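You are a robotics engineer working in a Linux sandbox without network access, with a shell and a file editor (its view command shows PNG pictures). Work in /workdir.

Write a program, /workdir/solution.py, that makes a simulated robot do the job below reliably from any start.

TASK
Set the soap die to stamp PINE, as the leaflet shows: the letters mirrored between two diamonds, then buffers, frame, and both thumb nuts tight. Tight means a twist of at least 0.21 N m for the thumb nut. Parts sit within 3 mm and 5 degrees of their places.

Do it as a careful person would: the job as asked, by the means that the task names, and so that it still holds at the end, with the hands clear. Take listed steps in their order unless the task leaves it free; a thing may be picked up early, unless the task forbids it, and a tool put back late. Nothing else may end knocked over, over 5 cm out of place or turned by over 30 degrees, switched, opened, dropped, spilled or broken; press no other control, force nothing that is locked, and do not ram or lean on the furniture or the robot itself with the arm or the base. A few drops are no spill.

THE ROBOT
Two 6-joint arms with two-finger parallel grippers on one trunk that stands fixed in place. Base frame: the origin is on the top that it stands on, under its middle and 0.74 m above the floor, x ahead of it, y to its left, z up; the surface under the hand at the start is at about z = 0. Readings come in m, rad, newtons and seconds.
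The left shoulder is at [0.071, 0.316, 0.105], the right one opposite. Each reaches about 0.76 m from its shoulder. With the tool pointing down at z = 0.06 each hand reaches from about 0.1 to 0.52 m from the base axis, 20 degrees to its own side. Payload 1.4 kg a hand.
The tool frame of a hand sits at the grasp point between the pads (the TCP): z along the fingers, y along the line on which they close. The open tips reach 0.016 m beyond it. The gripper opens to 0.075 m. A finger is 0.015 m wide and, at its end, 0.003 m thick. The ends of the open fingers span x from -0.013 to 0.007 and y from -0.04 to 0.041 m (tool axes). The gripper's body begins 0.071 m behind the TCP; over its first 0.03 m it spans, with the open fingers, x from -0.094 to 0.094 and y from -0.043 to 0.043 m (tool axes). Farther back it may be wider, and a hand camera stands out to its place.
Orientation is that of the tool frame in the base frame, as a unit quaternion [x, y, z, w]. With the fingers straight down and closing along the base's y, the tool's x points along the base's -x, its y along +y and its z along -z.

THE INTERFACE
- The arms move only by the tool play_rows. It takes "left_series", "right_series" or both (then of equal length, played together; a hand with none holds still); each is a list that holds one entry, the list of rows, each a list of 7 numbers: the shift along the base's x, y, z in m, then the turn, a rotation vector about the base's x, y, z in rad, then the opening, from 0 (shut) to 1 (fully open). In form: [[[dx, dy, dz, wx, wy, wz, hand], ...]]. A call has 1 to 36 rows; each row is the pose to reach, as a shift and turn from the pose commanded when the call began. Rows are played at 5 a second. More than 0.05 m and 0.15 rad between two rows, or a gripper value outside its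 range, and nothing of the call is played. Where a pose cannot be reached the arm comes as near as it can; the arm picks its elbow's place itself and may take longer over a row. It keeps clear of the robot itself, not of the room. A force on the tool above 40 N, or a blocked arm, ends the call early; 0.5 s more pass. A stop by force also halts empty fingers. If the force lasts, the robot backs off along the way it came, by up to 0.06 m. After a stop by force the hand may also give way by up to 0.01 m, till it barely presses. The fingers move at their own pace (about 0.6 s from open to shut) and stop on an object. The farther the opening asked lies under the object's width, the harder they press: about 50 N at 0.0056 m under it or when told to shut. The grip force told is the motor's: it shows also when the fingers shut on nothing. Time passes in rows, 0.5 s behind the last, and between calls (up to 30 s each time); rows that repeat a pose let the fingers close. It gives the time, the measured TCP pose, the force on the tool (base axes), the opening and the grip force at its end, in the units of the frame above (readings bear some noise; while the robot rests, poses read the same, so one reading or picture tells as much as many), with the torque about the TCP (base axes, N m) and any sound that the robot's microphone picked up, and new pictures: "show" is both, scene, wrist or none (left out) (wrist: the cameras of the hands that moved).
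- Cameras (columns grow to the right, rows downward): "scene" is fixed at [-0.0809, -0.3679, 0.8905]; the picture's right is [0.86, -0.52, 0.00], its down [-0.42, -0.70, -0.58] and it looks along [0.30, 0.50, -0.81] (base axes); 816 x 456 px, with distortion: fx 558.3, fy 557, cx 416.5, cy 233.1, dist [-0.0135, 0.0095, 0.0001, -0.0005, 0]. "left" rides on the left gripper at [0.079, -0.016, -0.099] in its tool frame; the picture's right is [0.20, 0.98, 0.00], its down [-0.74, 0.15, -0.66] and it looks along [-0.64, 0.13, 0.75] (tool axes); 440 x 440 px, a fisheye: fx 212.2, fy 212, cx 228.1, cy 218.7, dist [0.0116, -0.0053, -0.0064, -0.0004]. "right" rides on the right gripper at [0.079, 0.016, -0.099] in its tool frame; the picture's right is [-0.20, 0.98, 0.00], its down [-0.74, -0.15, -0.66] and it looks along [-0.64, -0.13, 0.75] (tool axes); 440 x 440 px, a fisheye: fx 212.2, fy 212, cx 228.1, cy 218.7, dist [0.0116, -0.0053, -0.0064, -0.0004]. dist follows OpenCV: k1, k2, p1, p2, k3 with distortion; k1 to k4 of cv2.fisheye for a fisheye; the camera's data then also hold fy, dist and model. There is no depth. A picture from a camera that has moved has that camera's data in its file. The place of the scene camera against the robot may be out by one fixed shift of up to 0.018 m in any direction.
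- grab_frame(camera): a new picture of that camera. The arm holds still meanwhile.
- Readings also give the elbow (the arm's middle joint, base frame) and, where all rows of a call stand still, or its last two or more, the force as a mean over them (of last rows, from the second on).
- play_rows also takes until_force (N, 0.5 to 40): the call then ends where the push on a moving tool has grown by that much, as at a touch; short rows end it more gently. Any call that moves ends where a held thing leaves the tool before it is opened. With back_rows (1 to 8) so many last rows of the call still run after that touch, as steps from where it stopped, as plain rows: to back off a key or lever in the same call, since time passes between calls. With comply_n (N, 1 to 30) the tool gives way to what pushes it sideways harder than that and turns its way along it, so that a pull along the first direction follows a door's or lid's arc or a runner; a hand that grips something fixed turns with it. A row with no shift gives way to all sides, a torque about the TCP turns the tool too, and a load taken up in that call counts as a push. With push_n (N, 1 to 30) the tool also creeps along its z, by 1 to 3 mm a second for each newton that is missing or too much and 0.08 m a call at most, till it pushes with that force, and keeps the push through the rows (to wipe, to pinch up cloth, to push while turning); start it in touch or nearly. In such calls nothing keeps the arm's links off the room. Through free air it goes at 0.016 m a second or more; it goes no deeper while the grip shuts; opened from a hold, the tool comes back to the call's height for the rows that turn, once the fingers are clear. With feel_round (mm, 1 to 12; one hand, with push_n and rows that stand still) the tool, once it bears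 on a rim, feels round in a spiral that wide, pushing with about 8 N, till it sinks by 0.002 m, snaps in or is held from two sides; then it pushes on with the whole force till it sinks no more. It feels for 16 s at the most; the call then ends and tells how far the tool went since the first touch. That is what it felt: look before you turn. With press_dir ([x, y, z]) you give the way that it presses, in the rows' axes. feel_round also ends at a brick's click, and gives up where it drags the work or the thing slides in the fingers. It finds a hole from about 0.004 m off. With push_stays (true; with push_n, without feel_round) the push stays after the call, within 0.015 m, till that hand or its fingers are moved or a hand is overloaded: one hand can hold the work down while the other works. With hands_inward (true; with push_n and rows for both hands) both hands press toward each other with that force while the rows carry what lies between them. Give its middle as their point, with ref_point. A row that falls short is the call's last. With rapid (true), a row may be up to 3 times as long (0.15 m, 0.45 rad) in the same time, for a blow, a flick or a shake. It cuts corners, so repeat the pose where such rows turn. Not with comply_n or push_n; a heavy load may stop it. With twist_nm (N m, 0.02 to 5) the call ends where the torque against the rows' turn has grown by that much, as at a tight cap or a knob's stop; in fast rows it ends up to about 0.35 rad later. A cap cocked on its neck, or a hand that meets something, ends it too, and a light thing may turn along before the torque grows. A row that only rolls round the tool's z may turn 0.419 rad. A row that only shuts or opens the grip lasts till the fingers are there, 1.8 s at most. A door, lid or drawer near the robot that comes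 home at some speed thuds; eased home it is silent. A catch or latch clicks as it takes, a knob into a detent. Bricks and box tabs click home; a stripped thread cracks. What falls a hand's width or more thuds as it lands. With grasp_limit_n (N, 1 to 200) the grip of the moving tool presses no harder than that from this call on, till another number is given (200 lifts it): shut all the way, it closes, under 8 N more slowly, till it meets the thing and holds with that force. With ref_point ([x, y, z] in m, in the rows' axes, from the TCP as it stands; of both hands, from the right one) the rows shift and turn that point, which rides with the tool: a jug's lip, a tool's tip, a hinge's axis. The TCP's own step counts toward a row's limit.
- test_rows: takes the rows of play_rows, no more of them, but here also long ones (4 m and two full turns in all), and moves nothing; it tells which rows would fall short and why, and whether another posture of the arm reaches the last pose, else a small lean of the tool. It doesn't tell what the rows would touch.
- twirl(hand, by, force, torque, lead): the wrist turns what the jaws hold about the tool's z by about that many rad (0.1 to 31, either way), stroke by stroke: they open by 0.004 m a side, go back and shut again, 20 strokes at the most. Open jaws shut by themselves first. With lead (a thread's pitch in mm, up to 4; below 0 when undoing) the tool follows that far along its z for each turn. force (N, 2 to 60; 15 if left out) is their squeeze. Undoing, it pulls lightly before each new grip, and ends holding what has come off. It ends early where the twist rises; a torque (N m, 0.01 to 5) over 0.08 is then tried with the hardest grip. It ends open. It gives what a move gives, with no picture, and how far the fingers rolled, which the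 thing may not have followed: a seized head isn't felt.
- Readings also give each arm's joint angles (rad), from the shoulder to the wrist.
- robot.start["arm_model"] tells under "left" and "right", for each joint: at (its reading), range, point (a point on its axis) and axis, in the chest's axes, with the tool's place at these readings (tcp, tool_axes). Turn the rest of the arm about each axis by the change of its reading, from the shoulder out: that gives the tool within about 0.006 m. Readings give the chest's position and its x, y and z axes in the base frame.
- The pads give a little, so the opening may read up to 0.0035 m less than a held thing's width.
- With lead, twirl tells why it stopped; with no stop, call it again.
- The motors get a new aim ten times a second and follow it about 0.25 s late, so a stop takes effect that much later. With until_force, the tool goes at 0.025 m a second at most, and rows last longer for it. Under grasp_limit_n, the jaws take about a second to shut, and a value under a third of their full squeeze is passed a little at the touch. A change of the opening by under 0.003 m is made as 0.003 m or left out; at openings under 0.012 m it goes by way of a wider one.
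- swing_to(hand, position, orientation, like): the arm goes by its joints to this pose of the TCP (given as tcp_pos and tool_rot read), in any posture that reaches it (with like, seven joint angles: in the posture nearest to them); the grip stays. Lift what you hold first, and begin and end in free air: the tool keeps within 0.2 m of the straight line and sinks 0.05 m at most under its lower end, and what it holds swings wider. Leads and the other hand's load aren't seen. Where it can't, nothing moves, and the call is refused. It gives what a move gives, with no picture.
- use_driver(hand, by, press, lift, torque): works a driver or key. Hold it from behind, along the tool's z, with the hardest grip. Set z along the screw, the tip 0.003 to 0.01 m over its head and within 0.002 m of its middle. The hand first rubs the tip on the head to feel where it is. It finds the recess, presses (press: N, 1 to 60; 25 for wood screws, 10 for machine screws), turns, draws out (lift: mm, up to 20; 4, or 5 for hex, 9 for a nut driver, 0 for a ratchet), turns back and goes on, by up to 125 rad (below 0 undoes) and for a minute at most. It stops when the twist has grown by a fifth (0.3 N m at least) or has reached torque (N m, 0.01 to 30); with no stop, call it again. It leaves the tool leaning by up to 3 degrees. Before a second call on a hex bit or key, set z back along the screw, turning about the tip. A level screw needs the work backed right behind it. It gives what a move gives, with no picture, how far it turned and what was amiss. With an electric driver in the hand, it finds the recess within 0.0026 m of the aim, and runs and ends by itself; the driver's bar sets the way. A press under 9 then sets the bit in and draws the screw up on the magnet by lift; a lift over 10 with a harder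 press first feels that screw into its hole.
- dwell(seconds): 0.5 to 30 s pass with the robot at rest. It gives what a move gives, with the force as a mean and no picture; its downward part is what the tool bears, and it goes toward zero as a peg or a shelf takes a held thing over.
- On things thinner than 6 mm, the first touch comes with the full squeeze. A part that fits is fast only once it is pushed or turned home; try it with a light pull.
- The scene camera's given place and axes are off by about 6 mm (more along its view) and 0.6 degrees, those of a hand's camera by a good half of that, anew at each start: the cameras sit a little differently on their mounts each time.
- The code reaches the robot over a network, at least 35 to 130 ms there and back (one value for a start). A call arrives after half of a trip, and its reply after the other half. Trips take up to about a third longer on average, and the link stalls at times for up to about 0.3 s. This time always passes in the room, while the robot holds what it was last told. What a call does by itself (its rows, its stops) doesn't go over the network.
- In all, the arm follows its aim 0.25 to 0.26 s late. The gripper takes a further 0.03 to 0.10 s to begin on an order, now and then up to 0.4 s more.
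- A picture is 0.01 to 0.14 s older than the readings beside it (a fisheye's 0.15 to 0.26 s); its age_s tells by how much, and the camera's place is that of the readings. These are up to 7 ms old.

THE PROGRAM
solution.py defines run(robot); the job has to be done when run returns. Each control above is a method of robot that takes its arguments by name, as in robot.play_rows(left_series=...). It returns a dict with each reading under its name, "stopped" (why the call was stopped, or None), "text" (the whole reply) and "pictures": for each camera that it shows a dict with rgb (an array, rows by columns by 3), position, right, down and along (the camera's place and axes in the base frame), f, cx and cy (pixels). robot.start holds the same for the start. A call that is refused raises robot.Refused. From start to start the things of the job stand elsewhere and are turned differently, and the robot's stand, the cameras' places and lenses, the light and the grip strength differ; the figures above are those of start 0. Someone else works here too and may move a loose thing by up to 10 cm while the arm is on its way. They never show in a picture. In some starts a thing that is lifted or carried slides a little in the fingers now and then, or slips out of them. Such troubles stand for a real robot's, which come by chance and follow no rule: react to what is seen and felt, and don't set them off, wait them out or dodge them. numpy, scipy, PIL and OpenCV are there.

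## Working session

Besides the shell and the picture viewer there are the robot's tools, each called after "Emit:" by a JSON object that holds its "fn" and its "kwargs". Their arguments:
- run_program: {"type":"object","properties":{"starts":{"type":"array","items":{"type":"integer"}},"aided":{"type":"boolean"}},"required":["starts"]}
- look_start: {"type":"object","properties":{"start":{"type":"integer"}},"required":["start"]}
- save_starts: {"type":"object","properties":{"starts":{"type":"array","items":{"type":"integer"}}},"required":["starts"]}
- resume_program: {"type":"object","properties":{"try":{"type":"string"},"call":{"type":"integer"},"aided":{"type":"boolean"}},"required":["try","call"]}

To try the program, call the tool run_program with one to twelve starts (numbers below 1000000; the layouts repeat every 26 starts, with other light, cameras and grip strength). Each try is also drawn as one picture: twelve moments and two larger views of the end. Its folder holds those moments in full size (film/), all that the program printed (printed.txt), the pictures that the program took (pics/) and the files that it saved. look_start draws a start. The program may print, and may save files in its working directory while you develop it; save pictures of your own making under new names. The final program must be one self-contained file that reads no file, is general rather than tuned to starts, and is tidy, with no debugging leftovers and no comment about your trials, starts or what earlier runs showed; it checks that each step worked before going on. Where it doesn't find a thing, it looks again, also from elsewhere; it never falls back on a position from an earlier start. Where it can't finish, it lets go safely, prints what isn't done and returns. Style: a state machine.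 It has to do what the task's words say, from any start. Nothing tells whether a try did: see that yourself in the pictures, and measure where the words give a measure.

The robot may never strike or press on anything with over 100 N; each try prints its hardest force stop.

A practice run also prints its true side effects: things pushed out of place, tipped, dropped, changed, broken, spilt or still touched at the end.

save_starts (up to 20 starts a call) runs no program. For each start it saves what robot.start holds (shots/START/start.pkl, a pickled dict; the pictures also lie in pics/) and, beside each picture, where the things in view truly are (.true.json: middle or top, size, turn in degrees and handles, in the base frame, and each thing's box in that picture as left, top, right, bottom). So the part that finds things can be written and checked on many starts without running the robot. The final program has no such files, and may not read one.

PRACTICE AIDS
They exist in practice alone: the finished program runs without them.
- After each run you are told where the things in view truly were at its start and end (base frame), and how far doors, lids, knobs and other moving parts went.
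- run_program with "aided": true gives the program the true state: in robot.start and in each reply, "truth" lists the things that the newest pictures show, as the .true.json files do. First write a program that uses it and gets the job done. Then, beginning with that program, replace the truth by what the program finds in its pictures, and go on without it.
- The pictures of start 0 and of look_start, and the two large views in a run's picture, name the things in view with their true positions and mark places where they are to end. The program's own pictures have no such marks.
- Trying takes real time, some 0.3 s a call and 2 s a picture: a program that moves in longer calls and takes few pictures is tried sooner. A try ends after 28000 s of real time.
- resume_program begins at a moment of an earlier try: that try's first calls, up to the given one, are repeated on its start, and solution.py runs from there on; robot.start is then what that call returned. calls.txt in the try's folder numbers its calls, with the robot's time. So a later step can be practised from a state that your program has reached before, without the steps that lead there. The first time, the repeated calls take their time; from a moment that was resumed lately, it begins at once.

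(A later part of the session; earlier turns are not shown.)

```bash
cd /workdir && cat src/90_job.py
```

```text
# ---------------------------------------------------------------- the job

POCKET_PITCH, POCKET_DEPTH = 0.026, 0.008
FRAME_BED = DIE_HEIGHT + 2 * BUFFER.half[2]
NUT_BED = FRAME_BED + 2 * FRAME.half[2]
THREAD_LENGTH = 0.009
SEATING_TWIST, TIGHT_TWIST = 0.18, 0.33
DAB_DEPTH, TOUCH_GIVE, CAUGHT_DEPTH, SUNK_DEPTH = 0.0065, 0.0005, 0.0013, 0.0037
CLOSE_FIT = 0.48, 60
SIDEWAYS = np.array([1, 1, 0, 0, 0, 1])
MOST_TRIES, MOST_RELAYS, MOST_DABS, MOST_TURNS = 12, 8, 12, 12
# The bearings of both arms for the overviews, and the postures over a landmark: turn, out, height, tilt and roll.
SURVEY_BEARINGS = ((20, -50), (-10, 0), (-50, 48))
SWEEP = ((0, 0, 0.14, 0, -85), (8, -0.03, 0.09, 0, -45), (-8, 0.04, 0.12, 12, 0),
         (0, 0, 0.09, 0, 50), (0, 0, 0.13, 0, 90))
BOTH_WAYS_UP = (BLOCKS['I'], BLOCKS['N'], BLOCKS['diamond'], FRAME)


@dataclass(eq=False)
class Step:
    """A part and its seat: x along the die, the heights of its foot there and where it first meets the die."""
    name: str
    shape: Shape
    x: float
    bed: float
    entry: float
    body: Body = None
    twist: float = 0.0
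    wants_all_parts: bool = True
    tries: int = 0
    relays: int = 0

    @property
    def tight(self):
        return self.twist > TIGHT_TWIST

    @property
    def rim(self):
        return self.entry - self.bed

    def seat(self, die):
        return die @ flat(self.x, 0, self.bed + self.shape.half[2] - DIE_TOP)

    def turn(self, T, die):
        """How far a part at this pose is turned from the way that it is to face."""
        period = np.pi if self.shape in BOTH_WAYS_UP else 2 * np.pi
        return 0 if self.shape.round else wrap(heading(T) - heading(die), period)

    def takes(self, T, die):
        """Whether a part at this pose is on the seat; a loose nut may be anywhere on its thread."""
        x, y, z = T[:3, 3] - self.seat(die)[:3, 3]
        highest = 2.5 * MM + (THREAD_LENGTH if self.shape is NUT and not self.tight else 0)
        return np.hypot(x, y) < 3 * MM and -3 * MM < z < highest and np.hypot(lean(T), self.turn(T, die)) < 6 * DEG


def leaflet_steps(word='PINE'):
    def block(name, pocket):
        return Step(f'{name} in pocket {pocket + 1}', BLOCKS[name], (pocket - 2.5) * POCKET_PITCH,
                    DIE_HEIGHT - POCKET_DEPTH, DIE_HEIGHT)

    studs = (('left', -STUD_X), ('right', STUD_X))
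    return ([block(letter, 4 - k) for k, letter in enumerate(word)] + [block('diamond', k) for k in (0, 5)]
            + [Step(f'{side} buffer', BUFFER, x, DIE_HEIGHT, STUD_TOP) for side, x in studs]
            + [Step('frame', FRAME, 0, FRAME_BED, STUD_TOP)]
            + [Step(f'{side} thumb nut', NUT, x, NUT_BED, STUD_TOP) for side, x in studs])


class Job:
    """A state machine: each state does one thing, checks it, and returns the next state."""

    def __init__(self, robot):
        self.rig = Rig(robot)
        self.scene = Scene(self.rig)
        self.steps = leaflet_steps()
        # Tightening one nut eases the frame under the other, so the first is tried again.
        self.to_tighten = self.steps[-2:] + self.steps[-2:-1]
        self.step = self.steps[0]
        self.ready = self.examined = self.quitting = False
        self.part = self.move = self.carried = self.target = self.drift = self.turner = self.clue = None
        self.type_heading = self.turns = 0

    def run(self):
        state = self.survey
        while state:
            state = self.advance(state)

    def advance(self, state):
        try:
            return state()
        except (Setback, ValueError, self.rig.robot.Refused) as trouble:
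            print(f'{self.step.name}: {trouble}')
            self.step.tries += 1
            self.quitting |= self.step.tries >= MOST_TRIES
            if self.step.tries < MOST_TRIES + 3:
                return self.recover
            return self.report if state == self.let_go else self.let_go

    # ---- getting to know the table

    def survey(self):
        rig, scene = self.rig, self.scene
        roll, known = (0, 40, -40)[self.step.tries % 3] * DEG, len(scene.views) if self.step.tries else 0
        for arm in rig.arms:
            arm.grip = FULL_OPENING
        for bearings in SURVEY_BEARINGS:
            rig.follow({arm: route(arm, posture(arm, polar_pose(arm, bearing * DEG, 0.22, 0.18, 10 * DEG, roll)))
                        for arm, bearing in zip(rig.arms, bearings)})
            for arm in rig.arms:
                scene.overview(arm)
        rig.park(rig.arms)
        scene.learn_cameras()
        scene.find_landmarks(scene.views[known:])
        if DIE not in scene.marks:
            raise Setback('the die is not to be seen')
        return self.learn_arms

    def learn_arms(self):
        """Each arm looks at a landmark from several postures, which shows how it is off its readings."""
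        scene = self.scene
        for arm in self.rig.arms:
            marks = sorted(scene.marks.values(), key=lambda mark: arm.radius(mark.place))
            mark = scene.die if scene.nearest_arm(scene.die.place) is arm else marks[0]
            azimuth, radius = arm.azimuth(mark.place), np.clip(arm.radius(mark.place), 0.22, 0.33)
            seen = []
            for turn, out, height, tilt, roll in SWEEP:
                self.rig.go(arm, posture(arm, polar_pose(arm, azimuth + turn * DEG, radius + out, height,
                                                         tilt * DEG, roll * DEG)))
                seen += scene.sight_landmarks(scene.overview(arm))
            if seen.count(mark) < 2 and arm.radius(mark.place) < 0.45:
                del scene.marks[mark.shape]
                raise Setback(f'the {mark.shape.name} is not where it was')
        return self.tie_arms

    def tie_arms(self):
        """Each arm looks from above at every landmark within its reach, so that both agree on places."""
        rig, scene = self.rig, self.scene
        scene.leaflet = find_leaflet(scene.views, scene.die.T)
        for arm in rig.arms:
            rig.make_room(arm)
            for mark in sorted(scene.marks.values(), key=lambda mark: arm.azimuth(mark.place)):
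                place = scene.before_leaflet(mark.place)
                for back, height, roll in ((0.06, 0.18, -35), (0, 0.12, 35)) * bool(arm.radius(place) < 0.64):
                    q = viewpoint(arm, place + back * unit(arm.foot - place), height, roll * DEG)
                    if rig.allows(arm, route(arm, q)):
                        rig.go(arm, q)
                        scene.find_landmarks([scene.overview(arm)])
        scene.calibrate()
        scene.leaflet = find_leaflet(scene.views, scene.die.T)
        return self.take_stock

    def take_stock(self):
        scene = self.scene
        if FRAME in scene.marks:
            scene.note(Body(FRAME, scene.marks[FRAME].T))
        scene.find_stands(scene.views)
        if TRAY in scene.marks:
            for roll in (-40, 40):
                scene.scan(self.look_at(scene.home(self.step.shape), 0.13, roll), BLOCKS.values())
        for view in scene.views:
            scene.scan(view, (BUFFER, NUT))
        self.type_heading = next((heading(body.T) for body in scene.loose if body.shape.name in 'EL'), 0)
        self.ready = True
        return self.choose

    def look_at(self, place, height, roll):
        """A picture of a place, with the hand rolled less than asked where the robot itself is in the way."""
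        rig, arm = self.rig, self.scene.nearest_arm(place)
        arm.grip = FULL_OPENING
        rig.make_room(arm)
        postures = (viewpoint(arm, place, height, share * roll * DEG) for share in (1, 0.5, 0))
        rig.go(arm, next((q for q in postures if rig.allows(arm, route(arm, q))), park_posture(arm)))
        return rig.look(arm)

    # ---- finding the next part

    def choose(self):
        step = next((step for step in self.steps if not step.body), None)
        if step:
            self.step = step
            return self.locate
        if self.to_tighten:
            self.step = self.to_tighten[0]
            return self.reach_nut
        return self.finish

    def candidates(self):
        return [body for body in self.scene.loose if body.shape is self.step.shape]

    def short_of_parts(self):
        """A part that has gone astray is looked for at once, even if its twin would do, lest it lie in the way."""
        needed = sum(step.shape is self.step.shape and not step.body for step in self.steps)
        return len(self.candidates()) < (needed if self.step.wants_all_parts else 1)

    def locate(self):
        if self.short_of_parts():
            return self.search
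        near = (self.step.seat(self.scene.die.T) if self.clue is None else self.clue)[:3, 3]
        self.part = min(self.candidates(), key=lambda body: np.linalg.norm(body.place - near))
        if not self.part.sure:
            return self.examine_block if self.part.shape in BLOCKS.values() else self.examine
        return self.accept if self.step.takes(self.part.T, self.scene.die.T) else self.plan

    def lookouts(self):
        """Places to look at, each with a height and a roll: where the part last was, where it is kept,
        round both, and then all over the table."""
        spots = [None if self.clue is None else self.clue[:3, 3], self.scene.home(self.step.shape)]
        spots = [spot for spot in spots if spot is not None]
        yield from ((spot, height, roll) for spot in spots for height, roll in ((0.17, 0), (0.13, -60), (0.13, 60)))
        yield from ((spot + np.r_[offset, 0], 0.15, 0) for spot in spots for offset in circle(0.09, corners=4))
        for arm in self.rig.arms:
            for radius, bearings in ((0.2, (25, -15, -60)), (0.36, (-45, -15, 10))):
                for bearing in np.sign(arm.foot[1]) * np.array(bearings) * DEG:
                    yield polar_pose(arm, bearing, radius, 0)[:3, 3], 0.16, (-40, 40)[self.step.tries % 2]

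    def search(self):
        scene = self.scene
        for place, height, roll in self.lookouts():
            view = self.look_at(scene.before_leaflet(place), height, roll)
            scene.weed(view)
            scene.find_stands([view])
            scene.scan(view, [self.step.shape])
            if self.short_of_parts() and self.step.shape in BLOCKS.values():
                scene.scan_fallen(view, self.step.shape)
            if not self.short_of_parts():
                self.examined = True
                return self.locate
        scene.phantoms.clear()
        self.step.tries += 2
        self.step.wants_all_parts = False
        raise Setback('the part is not to be seen')

    def look_closely(self, sides, out=0.0):
        """Pictures of the part from these sides, in degrees from that of the arm's foot, and this much farther out."""
        place = self.part.place
        inward = self.scene.nearest_arm(place).azimuth(place) + np.pi
        spots = [place + out * rot(Z * (inward + side * DEG)) @ X for side in sides]
        return [self.look_at(self.scene.before_leaflet(spot), 0.088, np.clip(side, -100, 100))
                for spot, side in zip(spots, sides)]

    def examine(self):
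        """Looks closely at a round part or the frame, to see how it lies."""
        part, shape = self.part, self.part.shape
        self.scene.forget(part)
        views, blockers = self.look_closely((-45, 45)), self.scene.blockers()
        if shape is FRAME:
            return self.judge(shape, fit_leaning(shape, part.T, views, blockers))
        fits = (fit_round(shape, place, views, blockers) for place in round_guesses(views, shape, part.place))
        return self.judge(shape, next((found for found in fits if found.good(*CLOSE_FIT)
                                       and any(has_colour(view, shape, found.T) for view in views)), None))

    def examine_block(self):
        """Looks closely at a block and reads its glyph; if none shows on top, looks at it from all round."""
        part = self.part
        self.scene.forget(part)
        views, blockers = self.look_closely((-45, 45)), self.scene.blockers()
        for block in (block for view in views for block in find_blocks(view, part.place, 0.03)):
            if np.linalg.norm(block.place - part.place) < 0.02:
                return self.judge(block.shape, fit_leaning(block.shape, block.T, views, blockers))
        views += self.look_closely((50, 150, -50, -150), 0.065)
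        brass, witnesses = brass_middle(views, part.place, blockers)
        found = fit_fallen(part.shape, part.T, brass, views, blockers)
        if not found.good(*CLOSE_FIT) and witnesses >= 3 and self.worth_fetching(brass):
            return self.fetch(brass - 4 * MM * Z)
        return self.judge(part.shape, found)

    def worth_fetching(self, place):
        """A part is taken by feel if it lies in the way on the die, or once all else has failed."""
        return self.scene.die.distance(place) < 0.03 or not self.step.wants_all_parts

    def fetch(self, place):
        self.part = Body(LUMP, flat(*place, heading(self.scene.die.T)))
        return self.plan

    def judge(self, shape, found):
        """Keeps what was found at the examined part's place, and remembers it if that is not the part."""
        if found and found.good(*CLOSE_FIT):
            self.scene.note(Body(shape, found.T))
        if not any(np.linalg.norm(body.place - self.part.place) < 0.012 for body in self.candidates()):
            self.scene.phantoms.append(self.part)
        self.examined = True
        return self.locate

    # ---- picking it up

    def plan(self):
        scene, part = self.scene, self.part
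        if part.shape in BOTH_WAYS_UP:
            way = heading(scene.die.T) if part.shape is FRAME else self.type_heading
            if np.cos(heading(part.T) - (way if self.clue is None else heading(self.clue))) < 0:
                part.T = part.T @ flat(yaw=np.pi)
        self.move = self.allowed_move(lambda: Planner(scene, part, self.step).move())
        if not self.move:
            self.lose_part()
            if part.shape not in (FRAME, LUMP) and self.worth_fetching(part.place):
                return self.fetch(part.place)
            self.step.wants_all_parts = False
            scene.loose = [body for body in scene.loose if body.sure or np.linalg.norm(body.place - part.place) > 0.1]
            raise Setback('there is no way to take the part')
        part.T = self.move.start
        return self.reach

    def allowed_move(self, planner):
        """The first of a planner's moves at whose ends the arm keeps clear of the robot itself."""
        for move in itertools.islice(iter(planner, None), 20):
            self.rig.make_room(move.arm)
            ends = [move.goal] if self.carried else [move.start, move.goal]
            refused = [end @ move.hold for end in ends
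                       if not self.rig.allows(move.arm, route(move.arm, posture(move.arm, end @ move.hold)))]
            if not refused:
                return move
            move.arm.barred += refused
        for arm in self.rig.arms:
< truncated 4 characters >        arm.barred.clear()

    def lose_part(self):
        self.scene.forget(self.part)
        self.clue = self.part.T

    def sight_part(self, shift_mm, reaches):
        """Sharpens the pose of the part that is to be taken with a new picture."""
        part, view = self.part, self.rig.look(self.move.arm)
        if part.shape is LUMP:
            return view
        level = lean(part.T) < 3 * DEG
        prior = spread((shift_mm, shift_mm, 0.5), (0.5, 0.5, 4)) if level else spread((shift_mm, shift_mm, 1.5), 3)
        found = fit(part.shape, part.T, [view], prior, self.scene.obstacles(without=part), reaches)
        astray = np.linalg.norm(found.T[:3, 3] - part.place) > (0.015 if self.examined else 0.006)
        if astray or not found.good(0.45, 20):
            self.lose_part()
            self.scene.weed(view)
            self.scene.find_stands([view])
            self.scene.scan(view, [part.shape])
            self.examined = True
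            raise Setback('the part is not where it was')
        part.T = found.T
        return view

    def reach(self):
        rig, arm, hold = self.rig, self.move.arm, self.move.hold
        arm.grip = min(self.move.width + PICK_SPARE, FULL_OPENING)
        rig.go(arm, climb(arm, posture(arm, self.part.T @ hold), HAND_HULL)[-1])
        self.sight_part(6, (12, 8, 4, 2, 2))
        rig.settle(arm, shifted(self.part.T @ hold, 0.02 * Z), tries=1, speed=0.012)
        self.sight_part(2.5, (6, 3, 2))
        rig.settle(arm, self.part.T @ hold, 1.2 * MM, 4)
        if np.linalg.norm(step_to(arm.tool, self.part.T @ hold)[:3] * [0.8, 0.8, 1]) > 3.5 * MM:
            arm.barred.append(self.part.T @ hold)
            self.lose_part()
            raise Setback('the fingers do not get round the part')
        return self.grasp

    def grasp(self):
        move, shape = self.move, self.part.shape
        view = self.sight_part(1.5, (4, 2, 2))
        self.lose_part()
        self.rig.set_grip(move.arm, 0, grasp_limit_n=GRIP_FORCE.get(self.step.shape, HARDEST_GRIP))
        # The fingers centre the part and square it to their faces; along them it stays as it was seen.
        slack = step_to(inv(move.hold), inv(view.tool) @ self.part.T) * [1, 0, 1, 0, 1, 0]
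        carried = Carried(move.arm, shape, move.width, moved(inv(move.hold), slack))
        if not carried.present:
            move.arm.barred.append(view.tool)
            raise Setback('the fingers have missed the part')
        self.carried = carried
        self.rig.lift(move.arm, carried.hull)
        return self.carry

    # ---- bringing it to its place

    def sight_carried(self):
        view = self.rig.look(self.carried.arm)
        self.carried.sight(view, self.scene.obstacles())
        return view

    def carry(self):
        move, carried = self.move, self.carried
        self.sight_carried()
        above = shifted(move.goal, (self.step.rim if move.final else 0) * Z) @ inv(carried.T)
        self.rig.go(move.arm, climb(move.arm, posture(move.arm, above), carried.hull)[-1], carried.hull)
        return self.aim if move.final else self.lay_down

    def lay_down(self):
        """Sets the part on the table, to take it up again in a better way."""
        move, carried, view = self.move, self.carried, self.sight_carried()
        square = np.mgrid[-1:1:15j, -1:1:15j, 0:1].reshape(3, -1).T
        around = apply(upright(move.goal, 0), (carried.shape.half + 0.02) * square)
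        if np.mean(view.sees(around, [carried.body]) & ~shows_table(view, around)) > 0.25:
            self.scene.clutter.append(Body(carried.shape, move.goal))
            raise Setback('the spot on the table is not free')
        low = posture(move.arm, shifted(move.goal, 0.005 * Z) @ inv(carried.T))
        self.rig.follow({move.arm: climb(move.arm, low, carried.hull)[::-1]}, 0.012)
        self.rig.straight(move.arm, shifted(move.goal, -(LAYING_GAP + 2 * MM) * Z) @ inv(carried.T), 0.004)
        laid = self.release()
        self.step.relays += 1
        self.scene.phantoms.clear()
        self.clue, self.examined = shifted(move.rest, (laid.place - move.goal[:3, 3]) * [1, 1, 0]), True
        level = laid.shape is not LUMP and max(lean(move.start), lean(laid.T)) < 5 * DEG
        self.scene.note(Body(self.step.shape, self.clue, sure=level))
        if self.step.relays > MOST_RELAYS:
            raise Setback('the part is not to be had in a good grip')
        return self.recover if self.quitting else self.locate

    def release(self):
        carried, body = self.carried, self.carried.body
        self.carried, self.clue = None, body.T
        self.rig.set_grip(carried.arm, carried.width + RELEASE_SPARE)
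        self.rig.lift(carried.arm)
        return body

    def sight_seat(self):
        """Finds the tool's pose that puts the held part on its seat, from a view that has both."""
        die = self.scene.die_in(self.sight_carried(), [self.carried.body])
        self.target = die @ inv(self.scene.die.T) @ self.move.goal @ inv(self.carried.T)
        posture(self.move.arm, self.target)

    def aim(self):
        arm = self.move.arm
        self.sight_seat()
        for _ in range(3):
            self.rig.settle(arm, shifted(self.target, (self.step.rim + 0.006) * Z), tries=1, speed=0.012)
            self.sight_seat()
            miss = step_to(arm.tool, self.target)
            if np.linalg.norm(miss[:2]) < 2.5 * MM and np.linalg.norm(miss[3:]) < 2 * DEG:
                break
        return self.feel_height

    def dab(self, aim, above):
        """Lowers the part from a height till it bears on something. Returns how far it is off the aim."""
        rig, arm, rim = self.rig, self.move.arm, self.step.rim
        rig.settle(arm, shifted(aim, (rim + above) * Z))
        rig.straight(arm, shifted(aim, (rim - DAB_DEPTH) * Z), 0.003)
        return step_to(aim, arm.tool)

    def feel_height(self):
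        """Touches the part down beside its seat, which tells its height better than a picture does, and
        how the tool drifts on its way down."""
        arm = self.move.arm
        aside = 0.007 * self.target[:3, 1] if self.step.shape.round else 0.01 * self.scene.die.T[:3, 1]
        off = self.dab(shifted(self.target, aside), 0.006)
        stayed_aside = np.linalg.norm(off[:2]) < 4 * MM
        self.drift = 0.7 * off * SIDEWAYS * stayed_aside
        if stayed_aside:
            self.carried.hangs_lower(off[2] - self.step.rim + TOUCH_GIVE)
        self.rig.straight(arm, shifted(arm.tool, 0.005 * Z))
        self.sight_seat()
        return self.insert

    def insert(self):
        """Dabs the part at its seat, a little elsewhere after each miss, till it sinks in."""
        arm, rim = self.move.arm, self.step.rim
        search = Search(self.step.shape, self.move.goal[:3, :3])
        for dab in range(MOST_DABS):
            aim = moved(self.target, search.best() - self.drift)
            off = self.dab(aim, 2.5 * MM)
            if CAUGHT_DEPTH < rim - off[2] < SUNK_DEPTH:
                self.rig.straight(arm, shifted(aim, (rim - 1.7 * DAB_DEPTH) * Z), 0.003)
            if rim - step_to(aim, arm.tool)[2] > SUNK_DEPTH:
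                return self.start_thread if self.step.shape is NUT else self.press_home
            self.drift = (self.drift + off * SIDEWAYS) / 2
            search.missed(step_to(self.target, arm.tool))
            self.rig.straight(arm, shifted(arm.tool, 3.5 * MM * Z))
            if dab % 2 == 1:
                self.sight_seat()
        raise Setback('the part does not go in')

    def press_home(self):
        """Presses the part down to its seat, jiggling it where it catches on the way."""
        arm = self.move.arm
        home = shifted(self.target, step_to(self.target, arm.tool)[:3] * [0.7, 0.7, 0] - 4 * MM * Z)
        for jiggle in (1.5 * MM, 2.5 * MM, 3.5 * MM, 0):
            self.rig.straight(arm, home, 0.005)
            height = step_to(self.target, arm.tool)[2]
            if height < 3.5 * MM:
                self.release()
                return self.check
            ring = np.c_[circle(jiggle, corners=8), np.full(8, height)]
            self.rig.follow({arm: arm.solve(np.array([shifted(home, offset) for offset in ring]))[0]}, 0.002)
        raise Setback('the part does not go home')

    def start_thread(self):
        """Turns the nut back on its stud as far as the arm goes, and then forward under a light push."""
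        arm, stud = self.move.arm, (self.target @ self.carried.T)[:3, 3]
        self.carried, self.clue = None, self.carried.body.T
        turner = Turner(self.rig, arm, stud, shifted(self.target, THREAD_LENGTH * Z))
        if turner.first - 15 * DEG < turner.roll < turner.last + 15 * DEG:
            with contextlib.suppress(Stopped):
                turner.roll_to(turner.first, 0.003)
                turner.roll_to(turner.last, 0.006, twist_nm=0.4)
        turner.open()
        self.rig.lift(arm)
        return self.check

    # ---- checking

    def is_seated(self, step, view):
        """Whether a view shows a step's part on its seat."""
        scene = self.scene
        others = [scene.die] + scene.studs + [body for body in scene.seated if body is not step.body]
        die = scene.die_in(view, [Body(step.shape, step.seat(scene.die.T))])
        guess = shifted(step.seat(die), (THREAD_LENGTH / 2 if step.shape is NUT and not step.tight else 0) * Z)
        prior = spread((1, 1, 4), 2) if step.shape is NUT else spread((2, 2, 1), (1.5, 1.5, 3))
        found = fit(step.shape, guess, [view], prior, others, (6, 4, 2, 2))
        if step.shape in BLOCKS.values():
            _, glyph, T = read_glyph(view, found.T[:3, 3], found.T[2, 3] + 0.013)
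            if glyph is not step.shape or abs(step.turn(T, die)) > 25 * DEG:
                return False
        return found.good(0.45, 14) and step.takes(found.T, die)

    def confirm(self, step, arm):
        """Looks at a step's seat from where the arm is, and if that is not enough from two more sides."""
        place = step.seat(self.scene.die.T)[:3, 3]
        return (self.is_seated(step, self.rig.look(arm))
                or any(self.is_seated(step, self.look_at(place, 0.11, roll)) for roll in (-50, 50)))

    def check(self):
        if not self.confirm(self.step, self.move.arm):
            self.scene.note(Body(self.step.shape, self.clue, sure=False))
            raise Setback('the part is not on its seat')
        return self.accept

    def accept(self):
        self.scene.forget(self.part)
        self.step.body = Body(self.step.shape, self.step.seat(self.scene.die.T))
        self.scene.seated.append(self.step.body)
        self.clue, self.examined = None, False
        for arm in self.rig.arms:
            arm.barred.clear()
        return self.choose

    # ---- tightening

    def reach_nut(self):
        rig, stud = self.rig, self.step.body.place
        arm = min(rig.arms, key=lambda arm: abs(arm.radius(stud) - 0.26))
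        arm.grip = TURNING_OPENING
        rig.go(arm, viewpoint(arm, stud, 0.09))
        stud = self.step.seat(self.scene.die_in(rig.look(arm)))[:3, 3]
        turner = self.turner = Turner(rig, arm, stud, hand_down((*stud[:2], TURNING_HEIGHT), arm.azimuth(stud)))
        if turner.last - turner.first < 40 * DEG:
            raise Setback('there is no room to turn the nut')
        turner.roll, self.turns = turner.first, 0
        rig.go(arm, posture(arm, turner.tools(turner.roll)))
        return self.tighten if self.step.tight else self.run_down

    def run_down(self):
        """One stroke: the fingers take the nut and turn it bit by bit, till the twist rises or the roll ends."""
        turner = self.turner
        self.turns += (turner.last - turner.first) / (2 * np.pi)
        if self.turns > MOST_TURNS:
            self.step.tries += 3
            raise Setback('the nut does not get tight')
        turner.open()
        turner.roll_to(turner.first)
        turner.shut()
        while turner.roll < turner.last:
            if turner.nudge(16 * DEG, 2 * MM) > SEATING_TWIST:
                return self.tighten
        return self.run_down

    def tighten(self):
        """Turns the nut on in small steps till the twist, beyond that of the idle wrist, is enough."""
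        turner = self.turner
        turner.open()
        turner.roll_to(max(turner.first, turner.roll - 75 * DEG))
        idle = np.mean([turner.nudge(2 * DEG) for _ in range(5)][1:])
        turner.shut()
        twists = [0]
        while turner.roll < turner.last and len(twists) <= 20:
            twists.append(turner.nudge((2 if twists[-1] < TIGHT_TWIST else 0.5) * DEG) - idle)
            if min(twists[-2:]) > TIGHT_TWIST:
                turner.open()
                self.rig.lift(turner.arm)
                self.step.twist = min(twists[-2:])
                return self.check_nut
        return self.run_down

    def check_nut(self):
        if not self.confirm(self.step, self.turner.arm):
            self.step.twist = 0.0
            self.step.tries += 3
            raise Setback('the nut is not down on the frame')
        self.to_tighten.pop(0)
        return self.choose

    # ---- after a setback, and at the end

    def recover(self):
        """Gets the hands up, puts down what they hold, and goes on from there."""
        rig, carried = self.rig, self.carried
        if carried and carried.present:
            rig.lift(carried.arm, carried.hull)
            self.move = self.allowed_move(lambda: plan_put_down(self.scene, carried))
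            if not self.move:
                raise Setback('there is no place to put the part down')
            return self.carry
        if carried:
            self.carried, self.clue = None, carried.body.T
        for arm in rig.arms:
            if arm.grip == 0:
                rig.set_grip(arm, arm.opening + 0.012)
            if lowest(arm, arm.q, HAND_HULL) < TRAVEL_HEIGHT - 0.005:
                rig.lift(arm)
        return self.finish if self.quitting else self.choose if self.ready else self.survey

    def let_go(self):
        """The last resort: a held part is lowered on to whatever lies under it and left there."""
        if self.carried:
            arm, body = self.carried.arm, self.carried.body
            down = resting(body.shape, body.T)[:3, 3] - body.place
            with contextlib.suppress(Stopped):
                self.rig.straight(arm, shifted(arm.tool, down), 0.004, until_force=8)
            self.release()
        return self.report

    def finish(self):
        self.rig.park(self.rig.arms)
        return self.report

    def report(self):
        nuts = self.steps[-2:]
        left = [step.name for step in self.steps if not step.body]
        left += [f'tightening the {nut.name}' for nut in nuts if not nut.tight]
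        if left:
            print(f'Not done: {", ".join(left)}.')
        else:
            print(f'The die is set; the thumb nuts are tightened with {nuts[0].twist:.2f} and {nuts[1].twist:.2f} N m.')


def run(robot):
    Job(robot).run()
```

```bash
cd /workdir && cat src/85_hands.py src/70_motion.py
```

```text
# ---------------------------------------------------------------- a part in the hand, and a hand on a nut

GRIP_FORCE = {BUFFER: 15}
HARDEST_GRIP = 200
SLIDES = ((0, 0, 0), (0, 4, 0), (4, 0, 0), (-4, 0, 0), (0, 2, 10), (0, 2, -10))
ROLLS = np.arange(-105, 106, 15) * DEG
TURNING_HEIGHT, TURNING_OPENING = 0.0615, 0.046


class Carried:
    """A part between the fingers of an arm; T is its pose in the tool's axes."""

    def __init__(self, arm, shape, width, T):
        self.arm, self.shape, self.width = arm, shape, width
        self.gripped = self.T = T

    @property
    def present(self):
        return self.arm.opening > 0.008 if self.shape is LUMP else abs(self.arm.opening - self.width) < 0.005

    @property
    def body(self):
        return Body(self.shape, self.arm.tool @ self.T)

    @property
    def hull(self):
        return np.vstack([HAND_HULL, Body(self.shape, self.T).corners])

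    def sight(self, view, blockers):
        """Finds in a view how the part sits in the hand, also where it has slid between the fingers."""
        if not self.present:
            raise Setback('the part has slipped out')
        if self.shape is LUMP:
            return
        axes, guess = view.tool[:3, :3], view.tool @ self.gripped
        found = fit(self.shape, guess, [view], spread((0.8, 0.4, 0.5), (0.6, 1.2, 0.6), axes), blockers, (4, 2, 2))
        slid = max((fit(self.shape, guess, [view], spread((5, 0.4, 5), (0.6, 10, 0.6), axes), blockers, (7, 4, 2, 2),
                        moved(guess, np.r_[axes @ (x * MM, 0, z * MM), axes[:, 1] * turn * DEG]))
                    for x, z, turn in SLIDES), key=lambda other: other.support)
        best = slid if slid.support > found.support + 0.08 and slid.count > 0.6 * found.count else found
        before, after = (view.project(apply(T, self.shape.edges[:, :3])) for T in (guess, best.T))
        if np.linalg.norm(after - before, axis=1).mean() > 2:
            found, self.gripped = best, inv(view.tool) @ best.T
        self.T = inv(view.tool) @ found.T

    def hangs_lower(self, depth):
        """Takes in a felt height: the part lies that much lower, on the line along which the camera sees it."""
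        ray = self.T[:3, 3] - self.arm.mount()[:3, 3]
        self.gripped = self.T = shifted(self.T, ray * depth / -(self.arm.tool[2, :3] @ ray))


class Turner:
    """A hand over a stud that rolls about it, as far as the arm lets it; a greater roll tightens the nut."""

    def __init__(self, rig, arm, stud, tool):
        self.rig, self.arm = rig, arm
        self.stud = flat(*stud[:2])
        self.roll = wrap(arm.azimuth(stud) - heading(tool) - np.pi)
        self.base = flat(yaw=self.roll) @ inv(self.stud) @ tool
        path, reached = arm.solve(self.tools(ROLLS))
        free = [ok and rig.allows(arm, route(arm, q)) for q, ok in zip(path, reached)]
        runs = [list(run) for ok, run in itertools.groupby(range(len(ROLLS)), free.__getitem__) if ok]
        self.first, self.last = ROLLS[max(runs, key=len, default=[0])][[0, -1]]

    def tools(self, rolls, press=0.0):
        return shifted(self.stud @ pose(rot(-np.multiply.outer(rolls, Z))) @ self.base, -press * Z)

    def roll_to(self, roll, press=0.0, **options):
        path, _ = self.arm.solve(self.tools(np.linspace(self.roll, roll, 21)[1:], press))
        try:
            self.rig.follow({self.arm: path}, **options)
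        finally:
            self.roll = wrap(self.arm.azimuth(self.stud[:3, 3]) - heading(self.arm.tool) - np.pi)

    def nudge(self, angle, press=0.0):
        """Rolls on a little, and tells the twist that the wrist then reads."""
        self.roll = min(self.roll + angle, self.last)
        self.rig.play({self.arm: [self.arm.solve(self.tools(self.roll, press))[0] - self.arm.droop] * 2})
        return self.rig.reply[f'{self.arm.side}_wrist_torque'][2]

    def open(self):
        self.rig.set_grip(self.arm, TURNING_OPENING)

    def shut(self):
        self.rig.set_grip(self.arm, 0, grasp_limit_n=HARDEST_GRIP)
        if abs(self.arm.opening - 2 * NUT.half[0]) > 0.004:
            raise Setback('the nut is not between the fingers')


# ---------------------------------------------------------------- moving

MOST_ROWS = 36
ROW_SHIFT, ROW_TURN = 0.035, 0.115
TRAVEL_HEIGHT = 0.068
HAND_HULL = np.array([(0, 0.04, 0.016), (0, -0.04, 0.016), (0.11, 0, -0.1)]
                     + [(x, y, -0.071) for x in (-0.094, 0.094) for y in (-0.043, 0.043)])


class Setback(Exception):
    """A step did not work out, and has to be taken up again."""


class Stopped(Setback):
    """A move was ended by the robot before its last row."""


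def short_rows(arm, rows):
    """The rows, with more put in between where a step is longer than the robot takes."""
    rows = np.vstack([arm.command, rows])
    tools = arm.chain(rows)[0]
    steps = step_to(tools[:-1], tools[1:])
    parts = np.maximum(np.linalg.norm(steps[:, :3], axis=1) / 0.047, np.linalg.norm(steps[:, 3:], axis=1) / 0.144)
    return np.vstack([np.linspace(a, b, int(n) + 2)[1:] for a, b, n in zip(rows, rows[1:], parts)])


def as_series(arm, rows):
    """Rows of joint commands as the robot takes them: shifts, turns that run on past half a turn, and the grip."""
    steps = step_to(arm.chain(arm.command)[0], arm.chain(rows)[0])
    for before, turn in zip(steps[:, 3:], steps[1:, 3:]):
        if np.linalg.norm(turn - before) > np.pi:
            turn -= 2 * np.pi * unit(turn)
    return [np.c_[steps, np.full(len(rows), arm.grip / FULL_OPENING)].tolist()]


class Rig:
    """Moves the arms along paths of joint angles, making up for their friction, and takes pictures."""

    def __init__(self, robot):
        self.robot, self.reply = robot, robot.start
        self.arms = [Arm(robot.start, side) for side in SIDES]
        self.take(robot.start)

    def take(self, reply):
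        self.reply = reply
        for arm in self.arms:
            arm.read(reply)
        return reply

    def play(self, tracks, **options):
        """Plays rows of joint commands, {arm: rows}."""
        tracks = {arm: short_rows(arm, np.clip(rows, *arm.limits)) for arm, rows in tracks.items()}
        length = max(len(rows) for rows in tracks.values())
        for first in range(0, length, MOST_ROWS):
            numbers = np.arange(first, min(first + MOST_ROWS, length))
            batch = {arm: rows[np.minimum(numbers, len(rows) - 1)] for arm, rows in tracks.items()}
            series = {f'{arm.side}_series': as_series(arm, rows) for arm, rows in batch.items()}
            self.take(self.robot.play_rows(show='none', **series, **options))
            for arm, rows in batch.items():
                arm.command = rows[-1]
            trouble = self.reply['stopped'] or next((key for key in self.reply if 'out of reach' in key), None)
            if trouble:
                for arm in tracks:
                    self.anchor(arm)
                raise Stopped(trouble)

    def anchor(self, arm):
        """Commands the pose at which the arm stands, so that the command is known again."""
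        arm.command = np.clip(arm.q, *arm.limits)
        T = arm.chain(arm.command)[0]
        self.take(self.robot.swing_to(hand=arm.side, position=T[:3, 3].tolist(), like=np.insert(arm.q, 2, 0).tolist(),
                                      orientation=Rotation.from_matrix(T[:3, :3]).as_quat().tolist()))

    def allows(self, arm, path):
        """Whether the robot finds that a path keeps clear of itself."""
        rows = path[np.unique(np.linspace(0, len(path) - 1, MOST_ROWS).round().astype(int))]
        reply = self.robot.test_rows(**{f'{arm.side}_series': as_series(arm, rows)})
        return not any('fall short' in key for key in reply)

    def rows(self, arm, path, row_shift):
        """Commands that draw the arm along the path: each joint is led by its friction's lag."""
        path = np.vstack([arm.q, path])
        fine = np.vstack([np.linspace(a, b, 9)[:-1] for a, b in zip(path, path[1:])] + [path[-1]])
        tools = arm.chain(fine)[0]
        steps = step_to(tools[:-1], tools[1:])
        effort = np.r_[0, np.cumsum(np.maximum(np.linalg.norm(steps[:, :3], axis=1) / row_shift,
                                               np.linalg.norm(steps[:, 3:], axis=1) / ROW_TURN) + 1e-9)]
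        marks = np.linspace(0, effort[-1], int(effort[-1]) + 2)[1:]
        anchor, way, rows = arm.q, np.zeros(6), []
        for q in np.stack([np.interp(marks, effort, joint) for joint in fine.T], 1):
            moving = np.abs(q - anchor) > 0.12 * DEG
            way, anchor = np.where(moving, np.sign(q - anchor), way), np.where(moving, q, anchor)
            rows.append(q + way * FRICTION_LAG - arm.droop)
        return [(arm.command + arm.q - arm.droop) / 2] + rows + 2 * rows[-1:] + [path[-1] - arm.droop]

    def follow(self, paths, row_shift=ROW_SHIFT, **options):
        """Moves each arm in {arm: path} along its path of joint angles. Near full stretch an arm arrives late."""
        least_bend = min(np.vstack([arm.q, path])[:, 2].min() for arm, path in paths.items())
        self.play({arm: self.rows(arm, path, row_shift) for arm, path in paths.items()}, **options)
        if least_bend < EASY_ELBOW_BEND - 2 * DEG:
            self.take(self.robot.dwell(seconds=0.6))

    def straight(self, arm, goal, speed=0.008, **options):
        """Moves the tool in a straight line to a nearby pose, by speed metres a row."""
        start = arm.tool
        step = step_to(start, goal)
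        count = int(max(np.linalg.norm(step[:3]) / 0.01, np.linalg.norm(step[3:]) / 0.1)) + 1
        path, _ = arm.solve(moved(start, np.linspace(0, 1, count + 1)[1:, None] * step))
        self.follow({arm: path}, speed, **options)
        return path[-1]

    def settle(self, arm, goal, tolerance=0.7 * MM, tries=3, speed=0.008):
        """Nudges the tool till it stands at the goal."""
        for _ in range(tries):
            miss = step_to(arm.tool, goal)
            if np.linalg.norm(miss * [1, 1, 0.5, 0.02, 0.02, 0.03]) < tolerance:
                break
            arm.learn_droop(self.straight(arm, goal, speed))

    def set_grip(self, arm, width, **options):
        arm.grip = float(np.clip(width, 0, FULL_OPENING))
        self.play({arm: [arm.command] * 4}, **options)

    def lift(self, arm, hull=HAND_HULL):
        self.follow({arm: climb(arm, arm.q, hull)}, 0.012)

    def park(self, arms):
        astray = [arm for arm in arms if np.abs(arm.q - park_posture(arm)).max() > 8 * DEG]
        if astray:
            self.follow({arm: route(arm, park_posture(arm)) for arm in astray})

    def make_room(self, arm):
        self.park([other for other in self.arms if other is not arm])

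    def go(self, arm, q, hull=HAND_HULL):
        """Takes an arm to a posture, once the other one is out of the way."""
        self.make_room(arm)
        self.follow({arm: route(arm, q, hull)})
        arm.learn_droop(q)

    def look(self, arm):
        return View(arm, self.robot.grab_frame(camera=arm.side)['pictures'][arm.side])


def lowest(arm, q, hull):
    return apply(arm.tool_at(q), hull)[:, 2].min()


def raised(arm, q, hull, height):
    """The posture q with the shoulder tipped back till the hull's lowest point is at the height."""
    q = q.copy()
    for _ in range(60):
        if lowest(arm, q, hull) >= height:
            break
        q[1] -= 0.6 * DEG
    return q


def climb(arm, q, hull, height=TRAVEL_HEIGHT):
    """A path from q up to the travel height: straight up as far as the arm can go, then tipping back."""
    rise = height - lowest(arm, q, hull)
    if rise <= 0:
        return [q]
    lifts = np.linspace(0, rise, int(rise / 0.008) + 2)[1:]
    path, reached = arm.solve(shifted(arm.tool_at(q)[None].repeat(len(lifts), 0), np.outer(lifts, Z)), EASY_ELBOW_BEND)
    path = [q] + list(path[:np.argmin(np.r_[reached, False])])
    return path + [raised(arm, path[-1], hull, height - 0.5 * MM)]


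def route(arm, q, hull=HAND_HULL, swing_radius=0.22):
    """A path of joint angles that goes up, across and down to the posture q. For a wide swing the hand is
    first drawn in to the swing radius, which keeps it clear of tall things farther out."""
    up, down = climb(arm, arm.q, hull), climb(arm, q, hull)
    corners = [up[-1], down[-1]]
    ends = arm.tool_at(np.array(corners))[:, :3, 3]
    radii = arm.radius(ends)
    if np.ptp(arm.azimuth(ends)) > 12 * DEG and max(radii) > swing_radius + 0.03:
        inner = arm.solve(polar_pose(arm, 0, swing_radius, 0.1))[0]
        corners[1:1] = [np.r_[corner[0], inner[1:5], corner[5]] for corner, radius in zip(corners, radii)
                        if radius > swing_radius + 0.03]
    across = [raised(arm, between, hull, TRAVEL_HEIGHT - 2 * MM) for a, b in zip(corners, corners[1:])
              for between in np.linspace(a, b, int(np.abs(b - a).max() / 0.15) + 2)]
    return np.array(up + across + down[::-1])


def polar_pose(arm, azimuth, radius, height, tilt=0.0, roll=0.0):
    """The tool at a bearing and distance from the arm's foot, leaning outward by tilt."""
    turn = flat(*arm.foot[:2], 0, azimuth)
    return turn @ moved(hand_down((radius, 0, height), roll), (0, 0, 0, 0, -tilt, 0))


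def park_posture(arm):
    return arm.solve(polar_pose(arm, np.sign(arm.foot[1]) * 30 * DEG, 0.21, 0.12))[0]


def posture(arm, tool):
    q, reached = arm.solve(tool)
    if not reached:
        raise Setback('the pose is out of reach')
    return q


def viewpoint(arm, place, height, roll=0.0):
    """The posture, with the tool as upright as it can be, from which the hand's camera looks at a place."""
    for radius in np.r_[np.arange(max(arm.radius(place), 0.17), 0.169, -0.04), 0.21, 0.25]:
        postures, reached = arm.solve(np.array([
            polar_pose(arm, arm.azimuth(place), radius - (height - 0.02) * np.tan(tilt), height, tilt, roll)
            for tilt in np.arange(0, 44, 4) * DEG]), EASY_ELBOW_BEND)
        if reached.any():
            return postures[np.argmax(reached)]
    return park_posture(arm)
```

```bash
cd /workdir && ls runs/032_start122 runs/032_start122/film; ls runs/032_start122/pics | grep png | tail -60 | tr '\n' ' '; sed -n '465,600p' runs/032_start122/calls.txt | cut -c1-150
```

```text
runs/032_start122:
calls.txt
film
film.png
pics
printed.txt
solution.py

runs/032_start122/film:
00_0s.png
01_53s.png
02_147s.png
03_247s.png
04_387s.png
05_741s.png
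06_913s.png
07_1254s.png
08_1544s.png
09_1903s.png
10_2613s.png
11_2780s.png
394_right.png 397_right.png 399_right.png 401_right.png 407_right.png 415_right.png 420_right.png 422_right.png 424_right.png 427_right.png 429_right.png 431_right.png 437_right.png 446_right.png 449_right.png 452_right.png 456_right.png 458_right.png 460_right.png 463_right.png 465_right.png 467_right.png 474_right.png 499_right.png 503_right.png 506_right.png 510_right.png 512_right.png 516_right.png 523_right.png 526_right.png 529_right.png 534_right.png 536_right.png 538_right.png 541_right.png 543_right.png 545_right.png 549_right.png 558_right.png 568_right.png 575_right.png 583_right.png 608_right.png 611_right.png 614_right.png 617_right.png 620_right.png 624_right.png 626_right.png 628_right.png 631_right.png 633_right.png 635_right.png 640_right.png 664_right.png 666_right.png 862_right.png 864_right.png 957_right.png 465 717.3 s grab_frame
466 719.3 s play_rows
467 720.9 s play_rows
468 722.5 s play_rows
469 722.5 s grab_frame
470 724.1 s play_rows
471 726.6 s play_rows
472 727.4 s swing_to
473 728.9 s play_rows
474 729.0 s test_rows
475 731.3 s play_rows
476 731.3 s grab_frame
477 731.4 s test_rows
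478 734.0 s play_rows
479 734.0 s grab_frame
480 734.1 s test_rows
481 738.2 s play_rows
482 738.3 s grab_frame
483 739.4 s test_rows
484 739.4 s test_rows
485 741.4 s play_rows
486 741.4 s grab_frame
487 743.6 s play_rows
488 743.6 s grab_frame
489 745.6 s play_rows
490 745.6 s grab_frame
491 747.2 s play_rows
492 749.7 s play_rows
493 749.8 s grab_frame
494 754.9 s play_rows
495 754.9 s grab_frame
496 756.6 s play_rows
497 756.6 s grab_frame
498 758.3 s play_rows
499 760.6 s play_rows
500 762.2 s play_rows
501 762.2 s grab_frame
502 764.0 s play_rows
503 765.5 s play_rows
504 767.0 s play_rows
505 769.0 s play_rows
506 770.5 s play_rows
507 772.2 s play_rows
508 774.3 s play_rows
509 775.9 s play_rows
510 775.9 s grab_frame
511 777.7 s play_rows
512 779.6 s play_rows
513 781.2 s play_rows
514 782.8 s play_rows
515 784.3 s play_rows
516 785.9 s play_rows
517 788.0 s play_rows
518 789.5 s play_rows
519 789.6 s grab_frame
520 791.3 s play_rows
521 792.9 s play_rows
522 794.8 s play_rows
523 796.4 s play_rows
524 798.6 s play_rows
525 800.1 s play_rows
526 800.1 s grab_frame
527 801.9 s play_rows
528 803.5 s play_rows
529 805.4 s play_rows
530 807.0 s play_rows
531 808.6 s play_rows
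532 810.8 s play_rows
533 812.3 s play_rows
534 812.3 s grab_frame
535 814.1 s play_rows
536 815.6 s play_rows
537 817.1 s play_rows
538 819.3 s play_rows
539 819.4 s test_rows
540 819.4 s test_rows
541 819.5 s test_rows
542 819.5 s test_rows
543 819.5 s test_rows
544 819.6 s test_rows
545 819.6 s test_rows
546 819.7 s test_rows
547 819.7 s test_rows
548 819.8 s test_rows
549 819.8 s test_rows
550 819.9 s test_rows
551 819.9 s test_rows
552 820.0 s test_rows
553 820.0 s test_rows
554 823.2 s play_rows
555 830.9 s play_rows
556 832.5 s play_rows
557 834.4 s play_rows
558 834.4 s grab_frame
559 834.5 s test_rows
560 837.8 s play_rows
561 837.8 s grab_frame
562 837.9 s test_rows
563 842.4 s play_rows
564 842.5 s grab_frame
565 842.6 s test_rows
566 846.9 s play_rows
567 846.9 s grab_frame
568 847.0 s test_rows
569 851.1 s play_rows
570 851.2 s grab_frame
571 852.1 s test_rows
572 852.2 s test_rows
573 853.7 s play_rows
574 853.8 s grab_frame
575 855.4 s play_rows
576 855.4 s grab_frame
577 857.4 s play_rows
578 857.4 s grab_frame
579 859.0 s play_rows
580 860.9 s play_rows
581 861.0 s grab_frame
582 863.6 s play_rows
583 863.6 s grab_frame
584 865.3 s play_rows
585 865.4 s grab_frame
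586 867.0 s play_rows
587 869.2 s play_rows
588 870.7 s play_rows
589 870.8 s grab_frame
590 873.3 s play_rows
591 875.1 s play_rows
592 876.8 s play_rows
593 879.0 s play_rows
594 879.0 s test_rows
595 879.1 s test_rows
596 879.1 s test_rows
597 879.2 s test_rows
598 879.2 s test_rows
599 879.3 s test_rows
600 879.3 s test_rows
```

```bash
cd /workdir && ls runs/032_start122/pics | grep png | sort -n | tail -45 | tr '\n' ' '; echo; grep -n grab_frame runs/032_start122/calls.txt | tail -45 | cut -d: -f2 | cut -d' ' -f1 | tr '\n' ' '; cat sheet.py
```

```text
467_right.png 474_right.png 499_right.png 503_right.png 506_right.png 510_right.png 512_right.png 516_right.png 523_right.png 526_right.png 529_right.png 534_right.png 536_right.png 538_right.png 541_right.png 543_right.png 545_right.png 549_right.png 558_right.png 568_right.png 575_right.png 583_right.png 608_right.png 611_right.png 614_right.png 617_right.png 620_right.png 624_right.png 626_right.png 628_right.png 631_right.png 633_right.png 635_right.png 640_right.png 664_right.png 666_right.png 862_right.png 864_right.png 957_right.png 1015_right.png 1092_right.png 1324_right.png 1537_right.png 1577_right.png 1635_right.png 
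422 428 453 456 459 463 465 469 476 479 482 486 488 490 493 495 497 501 510 519 526 534 558 561 564 567 570 574 576 578 581 583 585 589 613 615 806 808 899 956 1031 1259 1469 1509 1566 import sys
from PIL import Image, ImageDraw
def sheet(files,out,cols=3,scale=1.0,crop=None):
    ims=[Image.open(f).convert('RGB') if isinstance(f,str) else Image.fromarray(f) for f in files]
    if crop: ims=[i.crop(crop) for i in ims]
    ims=[i.resize((int(i.width*scale),int(i.height*scale)),Image.LANCZOS) for i in ims]
    w=max(i.width for i in ims);h=max(i.height for i in ims)
    W=Image.new('RGB',(w*cols,h*((len(ims)+cols-1)//cols)))
    for j,i in enumerate(ims):
        W.paste(i,((j%cols)*w,(j//cols)*h))
        ImageDraw.Draw(W).text(((j%cols)*w+3,(j//cols)*h+3),files[j].split('/')[-1] if isinstance(files[j],str) else str(j),fill=(0,255,0))
    W.save(out)
if __name__=='__main__':
    sheet(sys.argv[3:],'tmp/s.png',int(sys.argv[1]),float(sys.argv[2]))
```

```bash
cd /workdir && P=runs/032_start122/pics; python3 sheet.py 4 1.0 $(for n in 575 583 608 611 614 617 620 624 626 628 631 633 635 640 664 666; do echo $P/${n}_right.png; done) && cp tmp/s.png tmp/s1.png && python3 sheet.py 3 1.2 $(for n in 666 862 864 957 1015 1092 1324 1537 1635; do echo $P/${n}_right.png; done)
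```

```text
(no output)
```

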